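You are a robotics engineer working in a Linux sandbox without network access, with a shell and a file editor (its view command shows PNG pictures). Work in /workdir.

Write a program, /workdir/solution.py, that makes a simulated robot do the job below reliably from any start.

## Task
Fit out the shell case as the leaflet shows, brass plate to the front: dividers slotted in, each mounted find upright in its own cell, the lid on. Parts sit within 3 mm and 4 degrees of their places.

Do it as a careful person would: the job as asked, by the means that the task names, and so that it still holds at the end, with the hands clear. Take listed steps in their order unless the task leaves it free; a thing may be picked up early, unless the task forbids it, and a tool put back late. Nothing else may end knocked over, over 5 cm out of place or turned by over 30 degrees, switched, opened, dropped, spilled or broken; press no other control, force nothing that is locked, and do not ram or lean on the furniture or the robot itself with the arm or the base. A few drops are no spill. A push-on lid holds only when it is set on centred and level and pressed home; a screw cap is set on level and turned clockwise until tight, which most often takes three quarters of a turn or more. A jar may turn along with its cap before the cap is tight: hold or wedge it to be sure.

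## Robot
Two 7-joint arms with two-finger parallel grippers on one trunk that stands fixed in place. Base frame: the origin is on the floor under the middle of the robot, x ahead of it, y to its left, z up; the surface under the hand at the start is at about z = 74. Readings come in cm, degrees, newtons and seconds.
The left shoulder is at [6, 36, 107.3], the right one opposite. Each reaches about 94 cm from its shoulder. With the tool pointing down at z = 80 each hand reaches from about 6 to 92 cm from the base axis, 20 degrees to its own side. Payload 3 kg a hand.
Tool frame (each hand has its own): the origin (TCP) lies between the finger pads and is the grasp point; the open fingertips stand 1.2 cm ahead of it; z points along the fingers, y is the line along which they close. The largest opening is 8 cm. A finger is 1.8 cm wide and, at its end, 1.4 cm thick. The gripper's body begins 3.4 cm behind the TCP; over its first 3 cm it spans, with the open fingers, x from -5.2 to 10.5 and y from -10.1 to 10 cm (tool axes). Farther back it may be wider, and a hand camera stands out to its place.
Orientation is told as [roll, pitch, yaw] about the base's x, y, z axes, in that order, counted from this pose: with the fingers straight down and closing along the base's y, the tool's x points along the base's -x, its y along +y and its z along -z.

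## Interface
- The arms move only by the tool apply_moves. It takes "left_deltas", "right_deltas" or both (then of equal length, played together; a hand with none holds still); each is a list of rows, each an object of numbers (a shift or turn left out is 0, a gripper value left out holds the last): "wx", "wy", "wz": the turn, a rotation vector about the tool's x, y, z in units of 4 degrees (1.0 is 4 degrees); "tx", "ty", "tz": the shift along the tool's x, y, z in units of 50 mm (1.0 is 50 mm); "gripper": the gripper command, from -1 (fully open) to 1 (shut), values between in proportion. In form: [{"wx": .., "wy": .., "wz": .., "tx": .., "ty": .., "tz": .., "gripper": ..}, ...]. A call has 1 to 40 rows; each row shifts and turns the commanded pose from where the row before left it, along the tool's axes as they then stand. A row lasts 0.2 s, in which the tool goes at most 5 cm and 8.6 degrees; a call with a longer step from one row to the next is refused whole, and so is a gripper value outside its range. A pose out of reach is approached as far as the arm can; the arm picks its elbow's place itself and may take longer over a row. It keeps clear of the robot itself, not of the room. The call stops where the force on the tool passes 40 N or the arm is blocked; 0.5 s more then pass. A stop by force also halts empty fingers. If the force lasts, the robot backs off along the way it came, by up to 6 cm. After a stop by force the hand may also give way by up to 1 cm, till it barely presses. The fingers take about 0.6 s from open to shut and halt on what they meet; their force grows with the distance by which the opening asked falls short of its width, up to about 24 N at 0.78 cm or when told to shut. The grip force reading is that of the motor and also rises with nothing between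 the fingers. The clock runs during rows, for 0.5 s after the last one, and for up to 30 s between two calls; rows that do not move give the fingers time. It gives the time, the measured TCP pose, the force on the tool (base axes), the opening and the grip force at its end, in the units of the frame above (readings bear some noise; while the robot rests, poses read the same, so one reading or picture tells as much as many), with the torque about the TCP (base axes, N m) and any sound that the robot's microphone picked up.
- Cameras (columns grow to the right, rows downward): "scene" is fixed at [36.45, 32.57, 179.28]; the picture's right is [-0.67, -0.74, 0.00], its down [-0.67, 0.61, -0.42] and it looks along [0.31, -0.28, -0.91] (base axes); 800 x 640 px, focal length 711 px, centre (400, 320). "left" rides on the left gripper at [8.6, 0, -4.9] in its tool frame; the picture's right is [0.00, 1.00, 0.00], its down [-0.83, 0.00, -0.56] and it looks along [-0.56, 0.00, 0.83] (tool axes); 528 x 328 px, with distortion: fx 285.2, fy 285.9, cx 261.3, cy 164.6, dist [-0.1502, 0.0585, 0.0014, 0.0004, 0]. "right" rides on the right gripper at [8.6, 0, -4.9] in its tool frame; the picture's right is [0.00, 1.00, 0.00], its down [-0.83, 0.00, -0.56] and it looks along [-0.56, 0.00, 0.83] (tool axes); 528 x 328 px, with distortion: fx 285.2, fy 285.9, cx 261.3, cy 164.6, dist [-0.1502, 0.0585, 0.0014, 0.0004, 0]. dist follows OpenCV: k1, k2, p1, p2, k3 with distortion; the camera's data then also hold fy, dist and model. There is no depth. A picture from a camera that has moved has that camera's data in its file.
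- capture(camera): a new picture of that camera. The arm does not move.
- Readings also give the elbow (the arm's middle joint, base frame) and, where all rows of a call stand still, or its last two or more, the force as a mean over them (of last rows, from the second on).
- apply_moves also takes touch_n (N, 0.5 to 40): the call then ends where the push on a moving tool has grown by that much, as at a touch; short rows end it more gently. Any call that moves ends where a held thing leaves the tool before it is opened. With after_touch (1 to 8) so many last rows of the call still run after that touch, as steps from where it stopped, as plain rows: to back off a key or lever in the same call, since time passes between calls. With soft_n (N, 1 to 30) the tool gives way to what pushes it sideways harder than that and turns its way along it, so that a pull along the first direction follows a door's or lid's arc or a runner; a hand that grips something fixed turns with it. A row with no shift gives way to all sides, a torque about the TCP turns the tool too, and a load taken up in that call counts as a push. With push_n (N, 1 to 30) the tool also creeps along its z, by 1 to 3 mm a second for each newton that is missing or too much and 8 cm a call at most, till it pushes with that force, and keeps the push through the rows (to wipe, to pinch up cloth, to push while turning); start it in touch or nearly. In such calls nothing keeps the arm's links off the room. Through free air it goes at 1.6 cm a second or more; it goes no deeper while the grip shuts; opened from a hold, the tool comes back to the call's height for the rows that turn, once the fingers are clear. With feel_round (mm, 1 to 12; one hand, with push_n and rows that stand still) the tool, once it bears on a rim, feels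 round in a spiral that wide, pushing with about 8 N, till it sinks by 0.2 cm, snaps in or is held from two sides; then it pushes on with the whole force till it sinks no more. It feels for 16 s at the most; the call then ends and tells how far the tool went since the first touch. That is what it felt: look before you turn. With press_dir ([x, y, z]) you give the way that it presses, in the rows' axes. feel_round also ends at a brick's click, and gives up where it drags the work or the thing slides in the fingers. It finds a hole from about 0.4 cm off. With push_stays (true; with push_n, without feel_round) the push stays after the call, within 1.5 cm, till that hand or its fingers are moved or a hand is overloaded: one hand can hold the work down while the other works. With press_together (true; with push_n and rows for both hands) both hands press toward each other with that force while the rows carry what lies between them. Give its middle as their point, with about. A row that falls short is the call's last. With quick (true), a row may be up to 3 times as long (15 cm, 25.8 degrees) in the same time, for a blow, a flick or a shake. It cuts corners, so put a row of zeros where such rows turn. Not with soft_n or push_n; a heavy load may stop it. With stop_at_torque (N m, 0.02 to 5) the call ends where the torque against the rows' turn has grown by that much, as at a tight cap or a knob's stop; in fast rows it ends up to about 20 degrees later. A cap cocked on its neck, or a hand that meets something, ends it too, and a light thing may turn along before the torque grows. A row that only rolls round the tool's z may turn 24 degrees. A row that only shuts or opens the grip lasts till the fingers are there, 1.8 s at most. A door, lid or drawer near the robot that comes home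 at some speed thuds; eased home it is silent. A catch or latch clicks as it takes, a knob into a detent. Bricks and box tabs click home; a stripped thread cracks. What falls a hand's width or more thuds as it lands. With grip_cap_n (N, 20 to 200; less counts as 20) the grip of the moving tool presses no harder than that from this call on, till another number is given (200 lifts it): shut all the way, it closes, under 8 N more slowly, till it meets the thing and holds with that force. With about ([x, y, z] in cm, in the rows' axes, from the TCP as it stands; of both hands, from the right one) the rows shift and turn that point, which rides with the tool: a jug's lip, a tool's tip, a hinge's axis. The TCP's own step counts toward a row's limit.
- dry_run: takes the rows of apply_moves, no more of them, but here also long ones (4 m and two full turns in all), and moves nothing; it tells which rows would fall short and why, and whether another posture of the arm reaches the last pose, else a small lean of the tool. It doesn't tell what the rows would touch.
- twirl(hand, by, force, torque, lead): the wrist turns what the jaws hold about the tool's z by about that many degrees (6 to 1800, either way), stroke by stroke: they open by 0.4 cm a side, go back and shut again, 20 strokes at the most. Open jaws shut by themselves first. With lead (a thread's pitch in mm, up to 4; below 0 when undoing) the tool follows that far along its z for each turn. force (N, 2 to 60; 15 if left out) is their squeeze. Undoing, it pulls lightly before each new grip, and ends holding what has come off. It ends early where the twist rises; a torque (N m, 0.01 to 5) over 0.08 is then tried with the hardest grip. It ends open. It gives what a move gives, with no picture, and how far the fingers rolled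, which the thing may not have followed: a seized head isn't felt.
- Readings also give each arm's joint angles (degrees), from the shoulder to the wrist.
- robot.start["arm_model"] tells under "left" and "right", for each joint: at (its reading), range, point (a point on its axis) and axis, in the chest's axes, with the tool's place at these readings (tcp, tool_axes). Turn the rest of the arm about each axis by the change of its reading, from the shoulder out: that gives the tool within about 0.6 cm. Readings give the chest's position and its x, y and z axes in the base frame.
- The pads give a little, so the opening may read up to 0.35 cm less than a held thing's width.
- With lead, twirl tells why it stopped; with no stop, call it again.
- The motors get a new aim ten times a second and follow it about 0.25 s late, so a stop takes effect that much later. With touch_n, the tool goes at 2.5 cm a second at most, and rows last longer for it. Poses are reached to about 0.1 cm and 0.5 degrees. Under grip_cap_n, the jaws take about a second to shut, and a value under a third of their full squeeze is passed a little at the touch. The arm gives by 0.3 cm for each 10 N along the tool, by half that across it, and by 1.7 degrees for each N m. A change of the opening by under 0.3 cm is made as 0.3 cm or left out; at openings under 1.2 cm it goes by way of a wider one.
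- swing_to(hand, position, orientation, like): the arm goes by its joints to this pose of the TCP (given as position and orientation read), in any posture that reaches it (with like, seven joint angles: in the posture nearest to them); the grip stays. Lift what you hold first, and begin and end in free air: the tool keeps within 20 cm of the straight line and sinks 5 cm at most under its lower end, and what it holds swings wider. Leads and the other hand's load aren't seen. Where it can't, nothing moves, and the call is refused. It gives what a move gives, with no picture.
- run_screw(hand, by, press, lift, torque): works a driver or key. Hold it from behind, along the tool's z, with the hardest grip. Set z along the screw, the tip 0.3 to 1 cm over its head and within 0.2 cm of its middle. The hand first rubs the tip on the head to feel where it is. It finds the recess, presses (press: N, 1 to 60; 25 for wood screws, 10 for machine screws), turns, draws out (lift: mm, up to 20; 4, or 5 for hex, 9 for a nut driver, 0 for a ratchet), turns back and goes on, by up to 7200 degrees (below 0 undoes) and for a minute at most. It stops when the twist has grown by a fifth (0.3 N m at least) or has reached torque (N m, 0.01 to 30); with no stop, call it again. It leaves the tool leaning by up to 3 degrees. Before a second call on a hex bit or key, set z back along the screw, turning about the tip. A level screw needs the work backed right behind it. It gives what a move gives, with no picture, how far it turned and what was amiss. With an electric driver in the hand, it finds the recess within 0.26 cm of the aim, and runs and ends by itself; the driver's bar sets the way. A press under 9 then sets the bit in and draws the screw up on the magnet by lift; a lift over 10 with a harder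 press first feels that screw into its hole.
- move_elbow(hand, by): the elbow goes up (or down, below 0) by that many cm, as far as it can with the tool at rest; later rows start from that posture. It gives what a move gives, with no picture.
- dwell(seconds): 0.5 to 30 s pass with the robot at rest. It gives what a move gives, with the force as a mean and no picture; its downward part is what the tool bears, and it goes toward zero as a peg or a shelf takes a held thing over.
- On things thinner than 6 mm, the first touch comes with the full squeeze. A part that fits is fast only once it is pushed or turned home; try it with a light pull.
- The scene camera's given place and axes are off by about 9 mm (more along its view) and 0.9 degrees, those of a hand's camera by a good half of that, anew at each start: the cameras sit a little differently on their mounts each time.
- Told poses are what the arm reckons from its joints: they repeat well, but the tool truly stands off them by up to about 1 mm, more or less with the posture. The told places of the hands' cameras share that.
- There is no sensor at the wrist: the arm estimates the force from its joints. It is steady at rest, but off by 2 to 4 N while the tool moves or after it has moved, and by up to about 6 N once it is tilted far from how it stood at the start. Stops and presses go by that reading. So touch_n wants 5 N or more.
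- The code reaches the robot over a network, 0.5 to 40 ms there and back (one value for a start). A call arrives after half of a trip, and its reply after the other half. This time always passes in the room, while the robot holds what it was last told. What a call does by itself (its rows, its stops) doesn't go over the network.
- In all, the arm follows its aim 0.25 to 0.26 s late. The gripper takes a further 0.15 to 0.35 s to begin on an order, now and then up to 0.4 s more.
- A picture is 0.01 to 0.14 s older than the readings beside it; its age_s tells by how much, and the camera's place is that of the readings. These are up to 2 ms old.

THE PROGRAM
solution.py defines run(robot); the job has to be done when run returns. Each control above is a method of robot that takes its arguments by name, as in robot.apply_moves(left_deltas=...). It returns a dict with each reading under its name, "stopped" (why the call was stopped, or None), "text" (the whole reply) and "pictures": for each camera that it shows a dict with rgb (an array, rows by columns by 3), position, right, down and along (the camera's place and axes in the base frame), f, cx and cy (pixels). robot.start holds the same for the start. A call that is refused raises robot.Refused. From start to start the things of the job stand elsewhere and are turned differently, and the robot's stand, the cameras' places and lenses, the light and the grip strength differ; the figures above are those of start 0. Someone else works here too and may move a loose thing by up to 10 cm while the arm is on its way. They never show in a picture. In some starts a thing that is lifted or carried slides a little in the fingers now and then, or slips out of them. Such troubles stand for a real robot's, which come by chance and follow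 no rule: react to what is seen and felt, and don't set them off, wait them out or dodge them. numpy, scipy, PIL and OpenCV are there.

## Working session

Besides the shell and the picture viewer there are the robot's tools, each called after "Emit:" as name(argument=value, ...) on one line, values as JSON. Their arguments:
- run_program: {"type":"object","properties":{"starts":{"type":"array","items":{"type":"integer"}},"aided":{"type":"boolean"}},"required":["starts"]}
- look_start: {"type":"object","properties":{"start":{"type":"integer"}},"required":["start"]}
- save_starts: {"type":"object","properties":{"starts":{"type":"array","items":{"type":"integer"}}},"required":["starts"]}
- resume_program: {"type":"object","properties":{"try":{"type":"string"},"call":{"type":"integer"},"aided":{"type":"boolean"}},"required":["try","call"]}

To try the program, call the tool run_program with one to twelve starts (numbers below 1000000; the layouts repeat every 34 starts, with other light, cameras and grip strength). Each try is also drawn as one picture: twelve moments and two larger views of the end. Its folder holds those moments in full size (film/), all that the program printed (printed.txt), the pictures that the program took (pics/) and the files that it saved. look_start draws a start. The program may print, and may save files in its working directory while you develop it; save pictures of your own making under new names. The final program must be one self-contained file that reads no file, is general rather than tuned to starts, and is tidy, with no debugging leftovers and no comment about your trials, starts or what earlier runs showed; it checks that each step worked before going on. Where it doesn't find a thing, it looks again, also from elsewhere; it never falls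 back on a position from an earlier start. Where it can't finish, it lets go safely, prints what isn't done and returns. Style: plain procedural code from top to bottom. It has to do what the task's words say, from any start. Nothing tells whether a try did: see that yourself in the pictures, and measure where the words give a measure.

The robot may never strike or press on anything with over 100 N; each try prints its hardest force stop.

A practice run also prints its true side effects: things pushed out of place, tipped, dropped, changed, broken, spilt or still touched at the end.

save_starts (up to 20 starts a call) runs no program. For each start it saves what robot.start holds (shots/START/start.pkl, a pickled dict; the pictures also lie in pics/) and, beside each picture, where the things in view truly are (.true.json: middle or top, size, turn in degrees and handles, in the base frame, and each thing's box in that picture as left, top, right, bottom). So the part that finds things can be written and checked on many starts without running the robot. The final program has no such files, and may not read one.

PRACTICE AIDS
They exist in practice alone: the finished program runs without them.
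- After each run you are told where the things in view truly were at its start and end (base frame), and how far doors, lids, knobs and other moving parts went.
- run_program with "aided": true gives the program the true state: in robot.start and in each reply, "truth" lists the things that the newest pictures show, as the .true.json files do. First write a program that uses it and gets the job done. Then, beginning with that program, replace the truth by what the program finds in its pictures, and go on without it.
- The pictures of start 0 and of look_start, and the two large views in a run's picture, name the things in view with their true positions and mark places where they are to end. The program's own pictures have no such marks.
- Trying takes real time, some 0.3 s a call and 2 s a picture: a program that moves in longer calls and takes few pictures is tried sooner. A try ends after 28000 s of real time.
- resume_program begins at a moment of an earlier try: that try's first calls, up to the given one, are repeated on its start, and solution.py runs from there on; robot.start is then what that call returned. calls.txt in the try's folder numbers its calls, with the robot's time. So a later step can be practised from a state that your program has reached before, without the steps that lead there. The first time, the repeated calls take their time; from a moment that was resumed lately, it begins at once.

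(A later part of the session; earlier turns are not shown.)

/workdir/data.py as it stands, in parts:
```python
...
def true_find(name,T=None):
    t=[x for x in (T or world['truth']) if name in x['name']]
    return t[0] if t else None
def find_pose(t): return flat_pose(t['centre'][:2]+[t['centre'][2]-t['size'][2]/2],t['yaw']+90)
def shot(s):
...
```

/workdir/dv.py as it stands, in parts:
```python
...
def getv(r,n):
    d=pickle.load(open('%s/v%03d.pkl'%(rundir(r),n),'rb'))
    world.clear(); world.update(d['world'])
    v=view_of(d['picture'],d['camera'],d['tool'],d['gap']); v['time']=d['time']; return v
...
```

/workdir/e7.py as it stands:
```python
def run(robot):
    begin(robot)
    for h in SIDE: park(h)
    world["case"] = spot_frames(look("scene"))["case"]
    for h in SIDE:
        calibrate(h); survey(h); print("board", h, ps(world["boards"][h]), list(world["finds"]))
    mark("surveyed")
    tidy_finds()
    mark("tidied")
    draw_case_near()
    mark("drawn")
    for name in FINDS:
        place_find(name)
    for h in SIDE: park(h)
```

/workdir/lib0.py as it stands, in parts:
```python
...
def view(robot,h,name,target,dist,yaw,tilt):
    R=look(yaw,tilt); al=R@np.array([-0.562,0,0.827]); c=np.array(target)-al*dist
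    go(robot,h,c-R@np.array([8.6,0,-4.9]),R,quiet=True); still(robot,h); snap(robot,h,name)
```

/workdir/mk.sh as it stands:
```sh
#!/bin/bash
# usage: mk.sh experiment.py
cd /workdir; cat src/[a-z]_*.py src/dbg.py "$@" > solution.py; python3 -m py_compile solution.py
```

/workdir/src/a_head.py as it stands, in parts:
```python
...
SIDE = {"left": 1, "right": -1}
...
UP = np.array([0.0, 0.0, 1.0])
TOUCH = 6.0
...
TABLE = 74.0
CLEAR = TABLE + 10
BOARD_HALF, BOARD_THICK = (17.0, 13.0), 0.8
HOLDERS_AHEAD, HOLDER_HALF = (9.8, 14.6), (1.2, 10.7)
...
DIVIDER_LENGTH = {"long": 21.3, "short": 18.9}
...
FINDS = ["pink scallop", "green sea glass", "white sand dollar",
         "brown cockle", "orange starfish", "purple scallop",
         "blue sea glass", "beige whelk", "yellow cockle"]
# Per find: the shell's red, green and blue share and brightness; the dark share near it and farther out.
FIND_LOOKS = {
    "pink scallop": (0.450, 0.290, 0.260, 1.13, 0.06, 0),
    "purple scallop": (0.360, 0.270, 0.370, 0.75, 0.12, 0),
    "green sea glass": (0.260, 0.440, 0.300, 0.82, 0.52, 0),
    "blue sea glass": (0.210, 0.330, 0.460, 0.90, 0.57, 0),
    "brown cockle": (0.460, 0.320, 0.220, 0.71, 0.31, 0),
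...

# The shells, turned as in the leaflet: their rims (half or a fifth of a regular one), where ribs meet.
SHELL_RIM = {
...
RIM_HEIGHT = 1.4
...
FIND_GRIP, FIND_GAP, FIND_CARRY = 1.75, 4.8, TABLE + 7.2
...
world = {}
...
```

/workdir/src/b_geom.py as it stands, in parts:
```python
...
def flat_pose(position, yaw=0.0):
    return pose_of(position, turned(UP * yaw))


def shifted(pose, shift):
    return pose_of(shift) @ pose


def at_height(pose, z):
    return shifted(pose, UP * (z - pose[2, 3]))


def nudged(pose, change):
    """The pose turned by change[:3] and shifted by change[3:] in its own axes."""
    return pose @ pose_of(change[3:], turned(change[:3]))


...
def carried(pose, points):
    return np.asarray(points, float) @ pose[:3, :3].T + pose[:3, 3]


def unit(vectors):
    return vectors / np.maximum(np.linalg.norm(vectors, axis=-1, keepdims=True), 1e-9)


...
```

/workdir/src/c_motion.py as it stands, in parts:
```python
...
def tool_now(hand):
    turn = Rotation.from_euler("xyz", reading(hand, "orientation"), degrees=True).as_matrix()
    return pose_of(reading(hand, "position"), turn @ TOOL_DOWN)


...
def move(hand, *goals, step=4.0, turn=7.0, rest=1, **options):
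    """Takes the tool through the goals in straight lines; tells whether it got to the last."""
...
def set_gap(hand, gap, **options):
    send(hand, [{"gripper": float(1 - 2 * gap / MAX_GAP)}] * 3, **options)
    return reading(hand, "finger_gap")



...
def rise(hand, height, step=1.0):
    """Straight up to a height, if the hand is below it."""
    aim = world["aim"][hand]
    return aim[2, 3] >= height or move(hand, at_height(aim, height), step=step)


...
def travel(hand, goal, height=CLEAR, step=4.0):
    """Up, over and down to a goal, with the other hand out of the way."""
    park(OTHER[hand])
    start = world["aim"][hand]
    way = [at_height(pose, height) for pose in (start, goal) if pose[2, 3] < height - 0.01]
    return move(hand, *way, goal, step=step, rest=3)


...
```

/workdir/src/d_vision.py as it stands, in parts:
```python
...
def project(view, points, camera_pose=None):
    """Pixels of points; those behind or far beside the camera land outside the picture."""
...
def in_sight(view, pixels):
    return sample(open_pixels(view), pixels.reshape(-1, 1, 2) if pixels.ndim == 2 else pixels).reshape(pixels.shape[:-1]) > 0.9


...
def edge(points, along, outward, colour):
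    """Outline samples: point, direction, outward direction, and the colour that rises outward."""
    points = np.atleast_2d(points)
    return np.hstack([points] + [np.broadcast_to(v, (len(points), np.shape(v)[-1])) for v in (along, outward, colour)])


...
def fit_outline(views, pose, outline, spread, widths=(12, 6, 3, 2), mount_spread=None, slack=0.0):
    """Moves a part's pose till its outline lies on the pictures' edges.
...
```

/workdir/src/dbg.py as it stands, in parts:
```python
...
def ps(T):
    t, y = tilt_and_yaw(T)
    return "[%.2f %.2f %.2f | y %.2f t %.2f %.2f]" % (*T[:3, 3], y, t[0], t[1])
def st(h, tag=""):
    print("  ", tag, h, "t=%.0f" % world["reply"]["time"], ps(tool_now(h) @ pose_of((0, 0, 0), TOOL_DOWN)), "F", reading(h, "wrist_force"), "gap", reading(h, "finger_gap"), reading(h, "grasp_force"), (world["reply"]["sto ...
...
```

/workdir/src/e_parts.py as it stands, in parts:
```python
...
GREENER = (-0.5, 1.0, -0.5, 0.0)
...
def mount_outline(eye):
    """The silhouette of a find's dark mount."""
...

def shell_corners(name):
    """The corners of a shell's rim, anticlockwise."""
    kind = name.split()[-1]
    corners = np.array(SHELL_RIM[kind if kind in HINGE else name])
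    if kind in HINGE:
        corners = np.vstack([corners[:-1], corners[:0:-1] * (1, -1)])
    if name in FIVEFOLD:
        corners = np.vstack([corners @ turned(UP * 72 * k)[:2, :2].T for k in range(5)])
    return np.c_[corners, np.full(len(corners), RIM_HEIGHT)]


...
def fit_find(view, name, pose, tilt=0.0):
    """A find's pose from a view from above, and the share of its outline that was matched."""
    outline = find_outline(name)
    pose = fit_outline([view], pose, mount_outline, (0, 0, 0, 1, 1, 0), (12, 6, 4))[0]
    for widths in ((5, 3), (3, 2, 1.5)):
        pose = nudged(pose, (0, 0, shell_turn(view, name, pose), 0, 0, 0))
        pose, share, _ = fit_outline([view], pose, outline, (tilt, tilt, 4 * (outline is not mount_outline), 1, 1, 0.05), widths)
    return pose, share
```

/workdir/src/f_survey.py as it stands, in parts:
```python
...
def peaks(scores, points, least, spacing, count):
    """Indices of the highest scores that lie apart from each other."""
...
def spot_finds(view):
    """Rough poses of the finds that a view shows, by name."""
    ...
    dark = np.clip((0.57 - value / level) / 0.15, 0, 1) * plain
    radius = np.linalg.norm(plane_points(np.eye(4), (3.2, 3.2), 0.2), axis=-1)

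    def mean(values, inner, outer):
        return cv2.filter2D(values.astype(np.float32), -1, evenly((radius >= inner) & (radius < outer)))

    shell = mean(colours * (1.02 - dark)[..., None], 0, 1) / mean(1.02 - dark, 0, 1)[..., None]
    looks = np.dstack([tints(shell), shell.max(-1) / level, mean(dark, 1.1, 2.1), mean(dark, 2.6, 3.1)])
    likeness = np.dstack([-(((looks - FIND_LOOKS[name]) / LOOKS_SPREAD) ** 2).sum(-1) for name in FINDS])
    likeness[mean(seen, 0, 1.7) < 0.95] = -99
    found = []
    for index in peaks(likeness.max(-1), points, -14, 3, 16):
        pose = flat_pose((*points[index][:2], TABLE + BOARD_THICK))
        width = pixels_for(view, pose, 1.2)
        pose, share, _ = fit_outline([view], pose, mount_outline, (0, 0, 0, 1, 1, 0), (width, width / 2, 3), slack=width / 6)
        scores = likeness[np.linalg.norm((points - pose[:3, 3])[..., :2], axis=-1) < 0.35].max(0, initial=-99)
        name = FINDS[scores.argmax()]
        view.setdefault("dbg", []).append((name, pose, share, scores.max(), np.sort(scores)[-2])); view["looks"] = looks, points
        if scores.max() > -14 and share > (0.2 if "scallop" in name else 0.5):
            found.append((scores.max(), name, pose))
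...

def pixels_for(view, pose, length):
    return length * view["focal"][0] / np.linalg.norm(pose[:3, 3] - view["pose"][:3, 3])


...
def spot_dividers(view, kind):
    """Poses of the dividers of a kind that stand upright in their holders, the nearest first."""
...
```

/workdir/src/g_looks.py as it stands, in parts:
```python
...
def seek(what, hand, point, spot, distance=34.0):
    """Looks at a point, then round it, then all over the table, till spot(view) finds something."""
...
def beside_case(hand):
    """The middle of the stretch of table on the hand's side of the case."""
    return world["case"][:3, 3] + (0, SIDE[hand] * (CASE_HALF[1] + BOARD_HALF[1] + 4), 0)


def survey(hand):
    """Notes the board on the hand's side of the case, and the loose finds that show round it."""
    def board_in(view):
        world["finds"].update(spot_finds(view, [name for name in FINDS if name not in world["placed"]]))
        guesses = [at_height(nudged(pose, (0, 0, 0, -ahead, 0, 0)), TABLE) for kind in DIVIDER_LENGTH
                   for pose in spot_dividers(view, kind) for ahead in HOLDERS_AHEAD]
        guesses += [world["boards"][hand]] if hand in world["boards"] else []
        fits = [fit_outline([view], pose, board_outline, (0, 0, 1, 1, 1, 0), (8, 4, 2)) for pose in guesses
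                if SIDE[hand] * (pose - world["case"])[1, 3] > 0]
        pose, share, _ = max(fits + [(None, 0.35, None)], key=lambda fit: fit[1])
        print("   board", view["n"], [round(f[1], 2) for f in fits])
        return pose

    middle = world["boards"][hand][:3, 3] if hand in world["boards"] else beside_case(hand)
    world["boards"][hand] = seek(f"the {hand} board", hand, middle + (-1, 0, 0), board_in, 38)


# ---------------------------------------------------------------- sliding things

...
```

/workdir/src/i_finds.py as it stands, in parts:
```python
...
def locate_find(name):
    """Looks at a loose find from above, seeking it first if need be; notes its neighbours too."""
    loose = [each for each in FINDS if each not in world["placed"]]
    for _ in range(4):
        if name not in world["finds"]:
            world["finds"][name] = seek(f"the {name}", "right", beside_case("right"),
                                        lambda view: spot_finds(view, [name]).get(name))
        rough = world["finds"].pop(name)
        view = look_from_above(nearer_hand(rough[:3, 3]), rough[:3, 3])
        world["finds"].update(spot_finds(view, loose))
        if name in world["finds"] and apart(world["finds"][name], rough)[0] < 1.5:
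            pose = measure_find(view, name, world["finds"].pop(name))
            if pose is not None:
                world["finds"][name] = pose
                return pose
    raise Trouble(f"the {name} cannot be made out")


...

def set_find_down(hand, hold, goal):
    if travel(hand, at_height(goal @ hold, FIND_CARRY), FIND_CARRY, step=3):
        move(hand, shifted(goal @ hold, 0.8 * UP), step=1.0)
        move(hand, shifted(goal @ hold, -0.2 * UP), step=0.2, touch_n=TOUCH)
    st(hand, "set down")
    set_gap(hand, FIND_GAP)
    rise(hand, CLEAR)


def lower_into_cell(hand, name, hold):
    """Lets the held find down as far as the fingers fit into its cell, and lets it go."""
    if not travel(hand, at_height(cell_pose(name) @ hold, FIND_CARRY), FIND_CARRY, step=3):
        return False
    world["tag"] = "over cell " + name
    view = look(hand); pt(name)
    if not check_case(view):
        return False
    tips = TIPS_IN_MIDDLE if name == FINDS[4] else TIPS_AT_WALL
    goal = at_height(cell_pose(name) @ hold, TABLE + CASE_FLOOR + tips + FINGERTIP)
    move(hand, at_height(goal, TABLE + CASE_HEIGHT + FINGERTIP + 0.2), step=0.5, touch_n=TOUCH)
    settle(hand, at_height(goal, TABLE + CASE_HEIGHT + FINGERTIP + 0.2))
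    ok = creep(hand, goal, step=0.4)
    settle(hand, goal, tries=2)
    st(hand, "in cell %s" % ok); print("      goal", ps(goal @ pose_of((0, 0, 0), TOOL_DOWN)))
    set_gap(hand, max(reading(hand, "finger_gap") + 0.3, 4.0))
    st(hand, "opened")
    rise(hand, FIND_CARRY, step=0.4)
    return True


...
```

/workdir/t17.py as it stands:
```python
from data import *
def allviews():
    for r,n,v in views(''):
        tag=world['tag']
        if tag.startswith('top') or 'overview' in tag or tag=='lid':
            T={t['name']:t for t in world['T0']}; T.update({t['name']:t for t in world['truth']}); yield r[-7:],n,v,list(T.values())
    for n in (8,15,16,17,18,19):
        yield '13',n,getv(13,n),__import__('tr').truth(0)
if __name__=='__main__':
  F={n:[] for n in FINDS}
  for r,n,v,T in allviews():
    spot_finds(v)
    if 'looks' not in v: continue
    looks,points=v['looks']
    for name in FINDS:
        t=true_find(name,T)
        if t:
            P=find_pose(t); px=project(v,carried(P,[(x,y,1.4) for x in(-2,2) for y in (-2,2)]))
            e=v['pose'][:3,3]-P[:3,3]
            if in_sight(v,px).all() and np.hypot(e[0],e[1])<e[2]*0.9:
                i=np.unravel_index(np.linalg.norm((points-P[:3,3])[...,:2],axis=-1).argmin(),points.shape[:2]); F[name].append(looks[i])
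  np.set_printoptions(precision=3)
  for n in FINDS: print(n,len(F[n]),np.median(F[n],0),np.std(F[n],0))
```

```bash
cd /workdir && python3 - <<'E'
s=open('src/a_head.py').read()
a=s.index('FIND_LOOKS = {'); b=s.index('# The shells, turned')
t='''FIND_LOOKS = {"pink scallop": (0.447, 0.288, 0.265, 1.14, 0.07, 0),
              "green sea glass": (0.257, 0.444, 0.299, 0.77, 0.50, 0),
              "white sand dollar": (0.347, 0.341, 0.313, 1.30, 0.13, 0),
              "brown cockle": (0.463, 0.323, 0.214, 0.70, 0.29, 0),
              "orange starfish": (0.499, 0.330, 0.171, 1.25, 0.25, 0),
              "purple scallop": (0.357, 0.268, 0.374, 0.72, 0.11, 0),
              "blue sea glass": (0.208, 0.331, 0.461, 0.90, 0.55, 0),
              "beige whelk": (0.399, 0.338, 0.261, 1.03, 0.58, 0),
              "yellow cockle": (0.452, 0.387, 0.161, 1.07, 0.25, 0)}
LOOKS_SPREAD = (0.018, 0.01, 0.018, 0.16, 0.1, 0.12)

'''
open('src/a_head.py','w').write(s[:a]+t+s[b:])
E
cat > t16.py <<'E'
from t17 import *
import sys
def more():
    yield from allviews()
    for s in range(0,34,2):
        v,T=shot(s)
        if v is not None: yield 'scene',s,v,T
good=[]
for r,n,v,T in more():
    f=spot_finds(v)
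    for name,pose,share,sc,sec in v.get('dbg',[]):
        t=true_find(name,T)
        ok=t is not None and np.linalg.norm(np.array(t['centre'][:2])-pose[:2,3])<1.3
        acc=name in f and f[name] is pose
        if t is None: continue
        if ok and sc>-50: good.append((name,share,sc,sec,acc))
        elif acc: print('FALSE',r,n,name,pose[:2,3],'%.2f %.1f %.1f'%(share,sc,sec),t['centre'])
    for name in FINDS:
        t=true_find(name,T)
        if t and name not in f:
            P=find_pose(t); px=project(v,carried(P,[(x,y,1.4) for x in(-2,2) for y in (-2,2)]))
            e=v['pose'][:3,3]-P[:3,3]
            if in_sight(v,px).all() and np.hypot(e[0],e[1])<e[2]*1.2 and r!='scene': print('miss',r,n,name,t['tilt'],[(a,'%.2f %.1f'%(c,d)) for a,b,c,d,_ in v.get('dbg',[]) if np.linalg.norm(b[:2,3]-P[:2,3])<2])
for name in FINDS:
    g=np.array([x[1:] for x in good if x[0]==name]); print(name,len(g),np.percentile(g[:,0],(0,5,50)),np.percentile(g[:,1],(0,5,50)),np.percentile(g[:,1]-g[:,2],(0,5,50)))
E
python3 t16.py
```

```text
FALSE _start1 16 pink scallop [ 71.95 -30.37] 0.35 -8.0 -17.0 [72.0, -32.4, 75.8]
FALSE _start1 29 white sand dollar [72.91 10.66] 0.52 -11.3 -36.7 [79.9, -25.1, 75.7]
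FALSE _start8 8 pink scallop [ 64.62 -29.86] 0.46 -1.4 -23.2 [66.2, -29.5, 75.8]
FALSE _start8 21 white sand dollar [ 82.8  -15.42] 0.54 -5.5 -40.7 [75.8, -23.5, 75.7]
FALSE _start8 31 white sand dollar [81.2  24.19] 0.54 -6.8 -41.2 [75.8, -23.5, 75.7]
FALSE _start8 32 white sand dollar [81.2  24.75] 0.62 -5.5 -41.2 [75.8, -23.5, 75.7]
FALSE start64 10 beige whelk [ 68.57 -15.66] 0.51 -12.4 -25.4 [68.3, -5.7, 76.1]
FALSE start64 21 white sand dollar [ 82.56 -11.97] 0.54 -6.9 -38.3 [74.3, -17.3, 75.7]
FALSE start64 29 white sand dollar [67.97 20.74] 0.52 -11.7 -36.6 [74.3, -17.3, 75.7]
FALSE start64 31 white sand dollar [93.69 32.33] 0.53 -5.5 -46.5 [74.3, -17.3, 75.7]
FALSE start64 32 white sand dollar [93.88 34.45] 0.56 -4.4 -44.2 [74.3, -17.3, 75.7]
FALSE start64 32 brown cockle [83.71 26.78] 0.52 -6.6 -16.7 [61.6, -25.1, 75.9]
FALSE 13 8 brown cockle [83.45 21.09] 0.59 -9.0 -23.4 [56.9, -30.8, 75.9]
FALSE 13 16 pink scallop [ 66.76 -27.09] 0.52 -4.8 -22.6 [68.3, -26.3, 75.8]
miss 13 17 white sand dollar 0 [('white sand dollar', '0.40 -1.0')]
miss 13 18 white sand dollar 0 [('white sand dollar', '0.29 -1.5')]
FALSE scene 2 pink scallop [ 66.86 -22.24] 0.35 -0.0 -28.2 [68.2, -22.2, 75.8]
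pink scallop 22 [0.61 0.72 0.81] [-6.08 -5.65 -0.33] [14.57 17.53 30.18]
green sea glass 10 [0.94 0.94 1.  ] [-0.8  -0.66 -0.22] [98.2  98.34 98.78]
white sand dollar 29 [0.29 0.36 0.9 ] [-2.45 -1.61 -0.49] [21.38 23.64 34.84]
brown cockle 16 [0.79 0.84 1.  ] [-1.51 -1.46 -0.23] [12.18 16.3  21.31]
orange starfish 23 [0.85 0.88 0.98] [-6.65 -2.72 -0.48] [13.9  14.34 21.28]
purple scallop 19 [0.83 0.87 0.96] [-1.14 -0.81 -0.32] [59.13 60.8  70.26]
blue sea glass 24 [0.96 0.97 1.  ] [-3.77 -3.51 -0.71] [90.04 93.35 98.29]
beige whelk 21 [0.85 0.85 1.  ] [-12.51  -6.17  -0.38] [ 7.78  9.5  28.51]
yellow cockle 27 [0.86 0.95 1.  ] [-5.08 -2.18 -0.21] [28.25 30.47 39.9 ]
```

```bash
cd /workdir && python3 - <<'E'
s=open('src/e_parts.py').read()
s=s.replace('''def shell_corners(name):''','''def round_outline(name):
    """What shows of a find however it is turned: its mount, or the scallop that hides the mount."""
    if "scallop" not in name:
        return mount_outline
    outward = unit(mount_outline(UP)[:, :3] * (1, 1, 0))
    return lambda eye: edge(1.8 * outward + RIM_HEIGHT * UP, np.cross(UP, outward), outward, GREENER)


def shell_corners(name):''')
s=s.replace("pose = fit_outline([view], pose, mount_outline, (0, 0, 0, 1, 1, 0), (12, 6, 4))[0]","pose = fit_outline([view], pose, round_outline(name), (0, 0, 0, 1, 1, 0), (12, 8, 6))[0]")
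open('src/e_parts.py','w').write(s)
s=open('src/f_survey.py').read()
a=s.index('    for index in peaks(likeness.max(-1)'); b=s.index('def pixels_for')
s=s[:a]+'''    for index in peaks(likeness.max(-1), points, -10, 3, 16):
        name = FINDS[likeness[index].argmax()]
        pose = flat_pose((*points[index][:2], TABLE + BOARD_THICK))
        width = pixels_for(view, pose, 1.2)
        pose, share, _ = fit_outline([view], pose, round_outline(name), (0, 0, 0, 1, 1, 0), (width, width / 2, width / 4 + 2),
                                     slack=width / (3 if "scallop" in name else 6))
        score = likeness[np.linalg.norm((points - pose[:3, 3])[..., :2], axis=-1) < 0.35, FINDS.index(name)].max(initial=-99)
        view.setdefault("dbg", []).append((name, pose, share, score, 0)); view["looks"] = looks, points
        if share + score / 50 > 0.55:
            found.append((share + score / 50, name, pose))
    return {name: pose for _, name, pose in sorted(found, key=lambda each: each[0])}


'''+s[b:]
open('src/f_survey.py','w').write(s)
E
python3 t16.py
```

```text
miss 13 17 white sand dollar 0 [('white sand dollar', '0.35 -1.0')]
miss 13 18 white sand dollar 0 [('white sand dollar', '0.40 -1.9')]
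pink scallop 20 [0.92 1.   1.  ] [-3.46 -2.13 -0.3 ] [-3.46 -2.13 -0.3 ]
green sea glass 10 [0.81 0.86 1.  ] [-0.8  -0.67 -0.22] [-0.8  -0.67 -0.22]
white sand dollar 28 [0.35 0.37 0.9 ] [-1.87 -1.81 -0.47] [-1.87 -1.81 -0.47]
brown cockle 16 [0.62 0.83 1.  ] [-1.51 -1.46 -0.23] [-1.51 -1.46 -0.23]
orange starfish 23 [0.85 0.88 0.96] [-6.65 -2.72 -0.48] [-6.65 -2.72 -0.48]
purple scallop 19 [0.62 0.68 1.  ] [-1.14 -0.81 -0.32] [-1.14 -0.81 -0.32]
blue sea glass 24 [0.9 0.9 1. ] [-3.77 -3.51 -0.65] [-3.77 -3.51 -0.65]
beige whelk 20 [0.83 0.85 0.98] [-6.17 -2.87 -0.33] [-6.17 -2.87 -0.33]
yellow cockle 27 [0.84 0.88 1.  ] [-5.08 -2.18 -0.21] [-5.08 -2.18 -0.21]
```

```bash
cd /workdir && python3 - <<'E'
s=open('src/g_looks.py').read()
a=s.index('def survey'); b=s.index('# ---------------------------------------------------------------- sliding')
s=s[:a]+'''def note_finds(view):
    """Notes the loose finds that a view shows, and gives them."""
    seen = {name: pose for name, pose in spot_finds(view).items() if name not in world["placed"]}
    world["finds"].update(seen)
    return seen


def survey(hand):
    """Notes the board on the hand's side of the case, and the loose finds that show round it."""
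    def board_in(view):
        note_finds(view)
        guesses = [world["boards"][hand]] if hand in world["boards"] else []
        for kind in DIVIDER_LENGTH:
            pair = [pose for pose in spot_dividers(view, kind) if SIDE[hand] * (pose - world["case"])[1, 3] > 0]
            if len(pair) == 2:
                guesses = [at_height(nudged(pair[0], (0, 0, 0, -HOLDERS_AHEAD[0], 0, 0)), TABLE)]
        for guess in guesses:
            pose, share, _ = fit_outline([view], guess, board_outline, (0, 0, 0.3, 0.3, 0.3, 0), (8, 4, 2))
            print("   board", view["n"], ps(guess), ps(pose), round(share, 2))
            if share > 0.3:
                return pose
        return None

    middle = world["boards"][hand][:3, 3] if hand in world["boards"] else beside_case(hand)
    world["boards"][hand] = seek(f"the {hand} board", hand, middle + (-1, 0, 0), board_in, 38)


'''+s[b:]
open('src/g_looks.py','w').write(s)
s=open('src/i_finds.py').read()
s=s.replace('''    loose = [each for each in FINDS if each not in world["placed"]]
''','').replace("lambda view: spot_finds(view, [name]).get(name))","lambda view: note_finds(view).get(name))")
s=s.replace('''        world["finds"].update(spot_finds(view, loose))
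        if name in world["finds"] and apart''','''        if name in note_finds(view) and apart''')
a=s.index('def set_find_down'); b=s.index('def lower_into_cell')
s=s[:a]+'''def set_find_down(hand, hold, spots):
    """Sets the held find on the first of the spots where nothing lies under it."""
    for spot in spots:
        rise(hand, FIND_CARRY)
        travel(hand, at_height(spot @ hold, FIND_CARRY), FIND_CARRY, step=3)
        move(hand, shifted(spot @ hold, -0.2 * UP), step=0.3, touch_n=TOUCH)
        st(hand, "set down")
        if (tool_now(hand) - spot @ hold)[2, 3] < 0.7:
            break
    set_gap(hand, FIND_GAP)
    rise(hand, CLEAR)
    return spot


'''+s[b:]
s=s.replace('''        set_find_down(hand, hold, goal)
        world["finds"][name] = goal
''','''        world["finds"][name] = set_find_down(hand, hold, [goal, pose])
''')
open('src/i_finds.py','w').write(s)
E
./mk.sh e7.py
```

```text
(no output)
```

Emit:
run_program(starts=[0], aided=true)

```text
start 0: the program crashed; ended at 94 s after 59 calls; force stops 0; side effects: none; picture: runs/014_start0/film.png
truly, at the start (base frame, cm): long divider middle [81.1, 39.0, 76.1], turned -84.0 degrees; short divider middle [82.6, -18.5, 76.1], turned -90.0 degrees; long divider middle [85.9, 39.5, 76.1], turned -84.0 degrees; short divider middle [87.4, -18.5, 76.1], turned -90.0 degrees; mounted pink scallop middle [68.3, -26.3, 75.8], turned -90.0 degrees; mounted green sea glass middle [55.1, -14.5, 75.4], turned -27.0 degrees; mounted white sand dollar middle [77.3, -16.6, 75.7], turned 2.0 degrees; mounted brown cockle middle [56.9, -30.8, 75.9], turned 47.0 degrees; mounted orange starfish middle [76.7, -10.0, 75.8], turned -107.0 degrees; mounted purple scallop middle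 [60.4, -21.1, 75.8], turned -44.0 degrees; mounted blue sea glass middle [75.2, -24.9, 75.6], turned -112.0 degrees; mounted beige whelk middle [68.3, -10.7, 76.1], turned -44.0 degrees; mounted yellow cockle middle [68.3, -18.5, 75.9], turned -113.0 degrees; glazed case lid middle [66.2, 37.4, 76.5], turned -84.0 degrees; mounted shell board middle [72.8, -18.5, 74.8], turned -90.0 degrees; shell case middle [73.8, 9.5, 76.3], turned -90.0 degrees
truly, at the end (base frame, cm): long divider middle [81.1, 39.0, 76.1], turned -84.0 degrees; short divider middle [82.6, -18.5, 76.1], turned -90.0 degrees; long divider middle [85.9, 39.5, 76.1], turned -84.0 degrees; short divider middle [87.4, -18.5, 76.1], turned -90.0 degrees; mounted pink scallop middle [68.3, -26.3, 75.8], turned -90.0 degrees; mounted green sea glass middle [55.1, -14.5, 75.4], turned -27.0 degrees; mounted white sand dollar middle [77.3, -16.6, 75.7], turned 2.0 degrees; mounted brown cockle middle [56.9, -30.8, 75.9], turned 47.0 degrees; mounted orange starfish middle [76.7, -10.0, 75.8], turned -107.0 degrees; mounted purple scallop middle [60.4, -21.1, 75.8], turned -44.0 degrees; mounted blue sea glass middle [75.2, -24.9, 75.6], turned -112.0 degrees; mounted beige whelk middle [68.3, -10.7, 76.1], turned -44.0 degrees; mounted yellow cockle middle [68.3, -18.5, 75.9], turned -113.0 degrees; glazed case lid middle [66.2, 37.4, 76.5], turned -84.0 degrees; case lid board middle [71.4, 38.0, 74.8], turned -84.0 degrees
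calibrate left 0.98 [-0.08  0.3   0.19  0.09 -0.11 -0.09] [73.72 9.45 74.00 | y 0.19 t 0.00 0.00]
   board 8 [71.31 37.86 74.00 | y 6.34 t 0.00 0.00] [71.27 37.87 74.00 | y 6.22 t 0.00 0.00] 0.98
board left [71.27 37.87 74.00 | y 6.22 t 0.00 0.00] []
calibrate right 0.99 [-0.15 -0.05 -0.06 -0.16  0.21 -0.23] [73.76 9.46 74.00 | y 0.17 t 0.00 0.00]
   board 15 [72.83 -18.55 74.00 | y 0.22 t 0.00 0.00] [72.72 -18.58 74.00 | y 0.20 t 0.00 0.00] 0.8
board right [72.72 -18.58 74.00 | y 0.20 t 0.00 0.00] ['white sand dollar', 'beige whelk', 'yellow cockle', 'pink scallop', 'brown cockle', 'purple scallop', 'blue sea glass', 'orange starfish']
MARK surveyed call 32 t=52
Traceback (most recent call last):
  File "solution.py", line 1203, in run
    tidy_finds()
    ~~~~~~~~~~^^
  File "solution.py", line 1126, in tidy_finds
    pose = locate_find(name)
  File "solution.py", line 976, in locate_find
    world["finds"][name] = seek(f"the {name}", "right", beside_case("right"),
                           ~~~~^^^^^^^^^^^^^^^^^^^^^^^^^^^^^^^^^^^^^^^^^^^^^^
  File "solution.py", line 802, in seek
    raise Trouble(f"{what} is nowhere to be seen")
<run_path>.Trouble: the green sea glass is nowhere to be seen
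```

```bash
cd /workdir && cat > t15.py <<'E'
from dv import *
for n in range(15,22):
    v=getv(14,n)
    f=spot_finds(v)
    print(n,[(a,b[:2,3],round(c,2),round(float(d),1)) for a,b,c,d,_ in v.get('dbg',[]) if 'green' in a])
    if 'looks' in v:
        looks,points=v['looks']; i=np.unravel_index(np.linalg.norm((points-(55.1,-14.5,0))[...,:2],axis=-1).argmin(),points.shape[:2]); print(looks[i], project(v,[55.1,-14.5,76]))
E
python3 t15.py; python3 dv.py 14 0.7 3 15 16 17
```

```text
15 []
[0.26 0.43 0.31 0.93 0.21 0.  ] [305.14  18.4 ]
16 []
[ 0.37  0.33  0.31  0.54  0.06 -0.  ] [311.89 -12.95]
17 []
[0.26 0.43 0.31 0.92 0.26 0.  ] [239.05  51.79]
18 []
[ 0.39  0.34  0.26  1.27  0.   -0.  ] [389.66 -56.77]
19 []
[ 0.39  0.34  0.27  1.36 -0.    0.  ] [370.6  -87.34]
20 []
[0.26 0.43 0.31 0.99 0.07 0.  ] [350.62 128.15]
21 []
[0.39 0.34 0.27 1.3  0.   0.  ] [135.96 -47.22]
```

View /workdir/v/a.png

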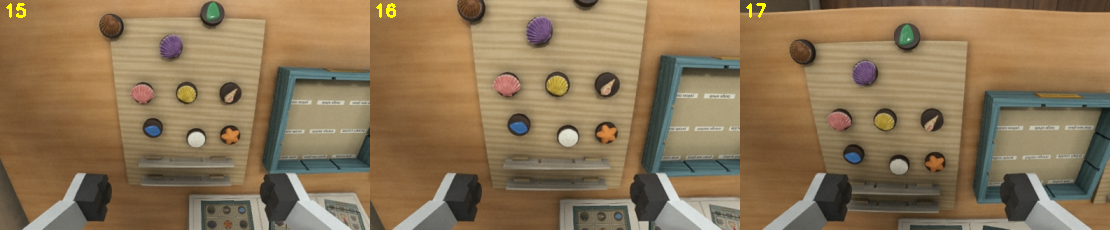

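```bash
cd /workdir && python3 - <<'E'
s=open('src/f_survey.py').read()
s=s.replace('''    likeness = np.dstack([-(((looks - FIND_LOOKS[name]) / LOOKS_SPREAD) ** 2).sum(-1) for name in FINDS])
''','''    likeness = np.dstack([-np.minimum(((looks - FIND_LOOKS[name]) / LOOKS_SPREAD) ** 2, LOOKS_MOST).sum(-1) for name in FINDS])
''').replace("points, -10, 3, 16)","points, -11, 3, 20)")
open('src/f_survey.py','w').write(s)
s=open('src/a_head.py').read()
s=s.replace("LOOKS_SPREAD = (0.018, 0.01, 0.018, 0.16, 0.1, 0.12)","LOOKS_SPREAD, LOOKS_MOST = (0.018, 0.01, 0.018, 0.18, 0.12, 0.12), (99, 99, 99, 6, 5, 5)")
open('src/a_head.py','w').write(s)
s=open('src/g_looks.py').read()
s=s.replace("middle + (-1, 0, 0), board_in, 38)","middle + (-4, 0, 0), board_in, 40)")
open('src/g_looks.py','w').write(s)
E
python3 t16.py; python3 t15.py | grep green; ./mk.sh e7.py
```

```text
miss 13 17 white sand dollar 0 [('white sand dollar', '0.35 -0.8')]
miss 13 18 white sand dollar 0 [('white sand dollar', '0.27 -0.5')]
pink scallop 20 [0.92 1.   1.  ] [-3.34 -1.77 -0.25] [-3.34 -1.77 -0.25]
green sea glass 11 [0.81 0.86 1.  ] [-1.86 -1.28 -0.22] [-1.86 -1.28 -0.22]
white sand dollar 28 [0.27 0.35 0.9 ] [-1.35 -1.24 -0.4 ] [-1.35 -1.24 -0.4 ]
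brown cockle 16 [0.62 0.83 1.  ] [-1.44 -1.43 -0.19] [-1.44 -1.43 -0.19]
orange starfish 24 [0.85 0.88 0.96] [-5.8 -2.6 -0.4] [-5.8 -2.6 -0.4]
purple scallop 19 [0.62 0.68 1.  ] [-0.9  -0.76 -0.23] [-0.9  -0.76 -0.23]
blue sea glass 25 [0.9 0.9 1. ] [-2.9  -2.74 -0.61] [-2.9  -2.74 -0.61]
beige whelk 21 [0.83 0.85 0.98] [-5.47 -4.83 -0.33] [-5.47 -4.83 -0.33]
yellow cockle 27 [0.84 0.88 1.  ] [-4.49 -1.77 -0.18] [-4.49 -1.77 -0.18]
```

Emit:
run_program(starts=[0], aided=true)

```text
start 0: the program crashed; ended at 95 s after 59 calls; force stops 0; side effects: none; picture: runs/015_start0/film.png
truly, at the start (base frame, cm): long divider middle [81.1, 39.0, 76.1], turned -84.0 degrees; short divider middle [82.6, -18.5, 76.1], turned -90.0 degrees; long divider middle [85.9, 39.5, 76.1], turned -84.0 degrees; short divider middle [87.4, -18.5, 76.1], turned -90.0 degrees; mounted pink scallop middle [68.3, -26.3, 75.8], turned -90.0 degrees; mounted green sea glass middle [55.1, -14.5, 75.4], turned -27.0 degrees; mounted white sand dollar middle [77.3, -16.6, 75.7], turned 2.0 degrees; mounted brown cockle middle [56.9, -30.8, 75.9], turned 47.0 degrees; mounted orange starfish middle [76.7, -10.0, 75.8], turned -107.0 degrees; mounted purple scallop middle [60.4, -21.1, 75.8], turned -44.0 degrees; mounted blue sea glass middle [75.2, -24.9, 75.6], turned -112.0 degrees; mounted beige whelk middle [68.3, -10.7, 76.1], turned -44.0 degrees; mounted yellow cockle middle [68.3, -18.5, 75.9], turned -113.0 degrees; glazed case lid middle [66.2, 37.4, 76.5], turned -84.0 degrees; mounted shell board middle [72.8, -18.5, 74.8], turned -90.0 degrees; shell case middle [73.8, 9.5, 76.3], turned -90.0 degrees
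truly, at the end (base frame, cm): long divider middle [81.1, 39.0, 76.1], turned -84.0 degrees; short divider middle [82.6, -18.5, 76.1], turned -90.0 degrees; long divider middle [85.9, 39.5, 76.1], turned -84.0 degrees; short divider middle [87.4, -18.5, 76.1], turned -90.0 degrees; mounted pink scallop middle [68.3, -26.3, 75.8], turned -90.0 degrees; mounted green sea glass middle [55.1, -14.5, 75.4], turned -27.0 degrees; mounted white sand dollar middle [77.3, -16.6, 75.7], turned 2.0 degrees; mounted brown cockle middle [56.9, -30.8, 75.9], turned 47.0 degrees; mounted orange starfish middle [76.7, -10.0, 75.8], turned -107.0 degrees; mounted purple scallop middle [60.4, -21.1, 75.8], turned -44.0 degrees; mounted blue sea glass middle [75.2, -24.9, 75.6], turned -112.0 degrees; mounted beige whelk middle [68.3, -10.7, 76.1], turned -44.0 degrees; mounted yellow cockle middle [68.3, -18.5, 75.9], turned -113.0 degrees; glazed case lid middle [66.2, 37.4, 76.5], turned -84.0 degrees; case lid board middle [71.4, 38.0, 74.8], turned -84.0 degrees
calibrate left 0.98 [-0.07  0.31  0.2   0.08 -0.11 -0.09] [73.71 9.45 74.00 | y 0.20 t 0.00 0.00]
   board 8 [71.31 37.91 74.00 | y 6.19 t 0.00 0.00] [71.24 37.89 74.00 | y 6.17 t 0.00 0.00] 0.77
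board left [71.24 37.89 74.00 | y 6.17 t 0.00 0.00] []
calibrate right 0.98 [-0.16 -0.03 -0.06 -0.17  0.21 -0.23] [73.77 9.45 74.00 | y 0.18 t 0.00 0.00]
   board 15 [72.86 -18.54 74.00 | y 0.22 t 0.00 0.00] [72.70 -18.56 74.00 | y 0.22 t 0.00 0.00] 0.77
board right [72.70 -18.56 74.00 | y 0.22 t 0.00 0.00] ['white sand dollar', 'brown cockle', 'beige whelk', 'yellow cockle', 'purple scallop', 'blue sea glass', 'pink scallop', 'orange starfish']
MARK surveyed call 32 t=52
Traceback (most recent call last):
  File "solution.py", line 1203, in run
    tidy_finds()
    ~~~~~~~~~~^^
  File "solution.py", line 1126, in tidy_finds
    pose = locate_find(name)
  File "solution.py", line 976, in locate_find
    world["finds"][name] = seek(f"the {name}", "right", beside_case("right"),
                           ~~~~^^^^^^^^^^^^^^^^^^^^^^^^^^^^^^^^^^^^^^^^^^^^^^
  File "solution.py", line 802, in seek
    raise Trouble(f"{what} is nowhere to be seen")
<run_path>.Trouble: the green sea glass is nowhere to be seen
```

```bash
cd /workdir && python3 - <<'E'
s=open('src/f_survey.py').read()
a=s.index('    found = []\n    for index in peaks(likeness.max(-1)'); b=s.index('def pixels_for')
s=s[:a]+'''    likeness[likeness < likeness.max(-1, keepdims=True) - 3] = -99
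    found = {}
    for name, scores in zip(FINDS, np.moveaxis(likeness, -1, 0)):
        for index in peaks(scores, points, -13, 3, 3):
            pose = flat_pose((*points[index][:2], TABLE + BOARD_THICK))
            width = pixels_for(view, pose, 1.2)
            pose, share, _ = fit_outline([view], pose, round_outline(name), (0, 0, 0, 1, 1, 0),
                                         (width, width / 2, width / 4 + 2), slack=width / (3 if "scallop" in name else 6))
            score = scores[np.linalg.norm((points - pose[:3, 3])[..., :2], axis=-1) < 0.35].max(initial=-99)
            view.setdefault("dbg", []).append((name, pose, share, score, 0)); view["looks"] = looks, points
            if share + score / 50 > 0.55:
                found[name] = pose
                break
    return found


'''+s[b:]
open('src/f_survey.py','w').write(s)
E
python3 t16.py; python3 t15.py | grep green; ./mk.sh e7.py
```

```text
miss 13 17 white sand dollar 0 [('white sand dollar', '0.35 -0.8')]
miss 13 18 white sand dollar 0 [('white sand dollar', '0.27 -0.5')]
pink scallop 20 [0.92 1.   1.  ] [-3.34 -1.77 -0.25] [-3.34 -1.77 -0.25]
green sea glass 15 [0.81 0.89 1.  ] [-12.73 -10.76  -0.37] [-12.73 -10.76  -0.37]
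white sand dollar 28 [0.27 0.35 0.9 ] [-1.35 -1.24 -0.4 ] [-1.35 -1.24 -0.4 ]
brown cockle 16 [0.62 0.83 1.  ] [-1.44 -1.43 -0.19] [-1.44 -1.43 -0.19]
orange starfish 24 [0.85 0.88 0.96] [-5.8 -2.6 -0.4] [-5.8 -2.6 -0.4]
purple scallop 19 [0.62 0.68 1.  ] [-0.9  -0.76 -0.23] [-0.9  -0.76 -0.23]
blue sea glass 28 [0.9  0.91 1.  ] [-3.96 -2.95 -0.65] [-3.96 -2.95 -0.65]
beige whelk 21 [0.83 0.85 0.98] [-5.47 -4.83 -0.33] [-5.47 -4.83 -0.33]
yellow cockle 27 [0.84 0.88 1.  ] [-4.49 -1.77 -0.18] [-4.49 -1.77 -0.18]
15 [('green sea glass', array([ 55.15, -14.69]), np.float64(1.0), -6.3)]
17 [('green sea glass', array([ 55.16, -14.59]), np.float64(1.0), -7.1)]
20 [('green sea glass', array([ 55.04, -14.71]), np.float64(1.0), -7.8)]
```

```bash
cd /workdir && python3 - <<'E'
s=open('src/f_survey.py').read()
s=s.replace('''    likeness = np.dstack([-np.minimum(((looks - FIND_LOOKS[name]) / LOOKS_SPREAD) ** 2, LOOKS_MOST).sum(-1) for name in FINDS])
''','''    misses = [(looks - FIND_LOOKS[name]) / LOOKS_SPREAD / (1.7 if "glass" in name else 1) for name in FINDS]
    likeness = np.dstack([-np.minimum(miss ** 2, LOOKS_MOST).sum(-1) for miss in misses])
''')
open('src/f_survey.py','w').write(s)
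E
python3 t16.py | grep -E "FALSE|miss|glass"; ./mk.sh e7.py
```

```text
miss 13 17 white sand dollar 0 [('white sand dollar', '0.35 -0.8')]
miss 13 18 white sand dollar 0 [('white sand dollar', '0.27 -0.5')]
green sea glass 15 [0.81 0.89 1.  ] [-4.4  -3.72 -0.13] [-4.4  -3.72 -0.13]
blue sea glass 28 [0.9  0.91 1.  ] [-1.37 -1.02 -0.23] [-1.37 -1.02 -0.23]
```

Emit:
run_program(starts=[0], aided=true)

```text
start 0: the program ran to its end; ended at 574 s after 377 calls; force stops 0; side effects: none; picture: runs/016_start0/film.png
truly, at the start (base frame, cm): long divider middle [81.1, 39.0, 76.1], turned -84.0 degrees; short divider middle [82.6, -18.5, 76.1], turned -90.0 degrees; long divider middle [85.9, 39.5, 76.1], turned -84.0 degrees; short divider middle [87.4, -18.5, 76.1], turned -90.0 degrees; mounted pink scallop middle [68.3, -26.3, 75.8], turned -90.0 degrees; mounted green sea glass middle [55.1, -14.5, 75.4], turned -27.0 degrees; mounted white sand dollar middle [77.3, -16.6, 75.7], turned 2.0 degrees; mounted brown cockle middle [56.9, -30.8, 75.9], turned 47.0 degrees; mounted orange starfish middle [76.7, -10.0, 75.8], turned -107.0 degrees; mounted purple scallop middle [60.4, -21.1, 75.8], turned -44.0 degrees; mounted blue sea glass middle [75.2, -24.9, 75.6], turned -112.0 degrees; mounted beige whelk middle [68.3, -10.7, 76.1], turned -44.0 degrees; mounted yellow cockle middle [68.3, -18.5, 75.9], turned -113.0 degrees; glazed case lid middle [66.2, 37.4, 76.5], turned -84.0 degrees; mounted shell board middle [72.8, -18.5, 74.8], turned -90.0 degrees; shell case middle [73.8, 9.5, 76.3], turned -90.0 degrees
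truly, at the end (base frame, cm): long divider middle [81.1, 39.0, 76.1], turned -84.0 degrees; short divider middle [82.6, -18.5, 76.1], turned -90.0 degrees; long divider middle [85.9, 39.5, 76.1], turned -84.0 degrees; short divider middle [87.4, -18.5, 76.1], turned -90.0 degrees; mounted pink scallop middle [71.3, 16.5, 76.2], turned -88.0 degrees; mounted green sea glass middle [71.1, 9.6, 76.0], turned -94.0 degrees; mounted white sand dollar middle [71.3, 2.6, 76.1], turned -19.0 degrees; mounted brown cockle middle [64.9, 16.5, 76.3], turned -89.0 degrees; mounted orange starfish middle [64.9, 9.4, 76.2], turned -91.0 degrees; mounted purple scallop middle [65.2, 2.4, 76.2], turned -88.0 degrees; mounted blue sea glass middle [58.8, 16.3, 76.0], turned -90.0 degrees; mounted beige whelk middle [58.8, 9.5, 76.5], turned -89.0 degrees; mounted yellow cockle middle [58.9, 2.5, 76.3], turned -90.0 degrees; glazed case lid middle [66.2, 37.4, 76.5], turned -84.0 degrees; case lid board middle [71.4, 38.0, 74.8], turned -84.0 degrees
   check_case 61 [-0.14 0.09 0.00 | y 0.09 t 0.00 0.00] 0.89 [0.   0.   0.06 0.01 0.01 0.  ]
RESULT blue sea glass [0.35 -0.09 -0.01 | y 168.29 t 0.00 0.00] 0.32
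      T mounted blue sea glass [58.9, 16.4, 76.0] 0.0 0
      T shell case [65.1, 9.6, 76.3] 1.0 0
   measure beige whelk 62 [68.20 -10.77 74.78 | y 46.55 t 0.00 0.00] 0.97 off -5.2
      T mounted beige whelk [68.3, -10.7, 76.1] 46.0 0
place beige whelk left merit 0.75 yaw -38
   hover 63 [0.10 -0.09 0.00 | y 0.00 t 0.00 0.00] 0.6
      T mounted beige whelk [68.3, -10.7, 76.1] 46.0 0
   gripped left t=500 [68.33 -10.79 76.51 | y 8.60 t 0.10 0.01] F [-0.9, -0.6, -1.0] gap 3.61 23.9  
   view 64
      T mounted beige whelk [68.3, -10.8, 76.1] 46.0 0
      T mounted beige whelk [58.6, 9.6, 80.6] 0.0 0
   check_case 65 [0.04 -0.00 0.00 | y 0.09 t 0.00 0.00] 0.88 [0.   0.   0.05 0.01 0.01 0.  ]
   in cell True left t=517 [58.88 9.53 78.08 | y -37.00 t 0.10 0.30] F [0.1, 0.1, -0.3] gap 3.61 24.4  
      goal [58.85 9.54 78.10 | y -37.15 t 0.08 -0.06]
   opened left t=518 [58.88 9.54 78.08 | y -37.00 t 0.10 0.30] F [0.0, -0.2, -0.1] gap 4.0 0.1  
   check_case 66 [-0.12 -0.03 0.00 | y 0.09 t 0.00 0.00] 0.9 [0.   0.   0.08 0.01 0.01 0.  ]
RESULT beige whelk [-0.03 -0.01 -0.00 | y 2.22 t 0.00 0.00] 0.78
      T mounted beige whelk [58.8, 9.5, 76.5] 1.0 0
      T shell case [65.0, 9.6, 76.3] 1.0 0
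   measure yellow cockle 67 [65.07 -26.65 74.79 | y -25.44 t 0.00 0.00] 1.0 off -4.9
      T mounted yellow cockle [65.2, -26.6, 75.9] -26.0 0
place yellow cockle right merit 0.77 yaw 38
   hover 68 [0.05 0.07 0.00 | y -0.00 t 0.00 0.00] 0.56
      T mounted yellow cockle [65.2, -26.6, 75.9] -26.0 0
   gripped right t=544 [65.18 -26.60 76.52 | y 12.10 t 0.00 0.00] F [1.4, -0.5, 1.3] gap 3.61 24.1  
   view 69
      T mounted yellow cockle [65.1, -26.6, 75.9] -26.0 0
      T mounted yellow cockle [59.0, 2.3, 80.4] 1.0 0
   check_case 70 [0.05 0.00 0.00 | y -0.03 t 0.00 0.00] 0.97 [0.   0.   0.05 0.01 0.01 0.  ]
   in cell True right t=560 [58.95 2.54 78.07 | y 38.10 t -0.03 0.36] F [0.1, -2.3, 1.3] gap 3.61 24.0  
      goal [58.93 2.53 78.10 | y 38.41 t 0.00 0.00]
   opened right t=562 [58.96 2.55 78.08 | y 38.10 t 0.03 0.28] F [0.0, -2.3, 1.4] gap 4.05 0.1  
   check_case 71 [0.01 -0.09 0.00 | y 0.10 t 0.00 0.00] 0.95 [0.   0.   0.08 0.01 0.01 0.  ]
RESULT yellow cockle [-0.02 0.05 -0.00 | y -0.23 t 0.00 0.00] 0.88
      T mounted yellow cockle [58.9, 2.5, 76.3] 0.0 0
      T shell case [65.1, 9.6, 76.3] 1.0 0
```

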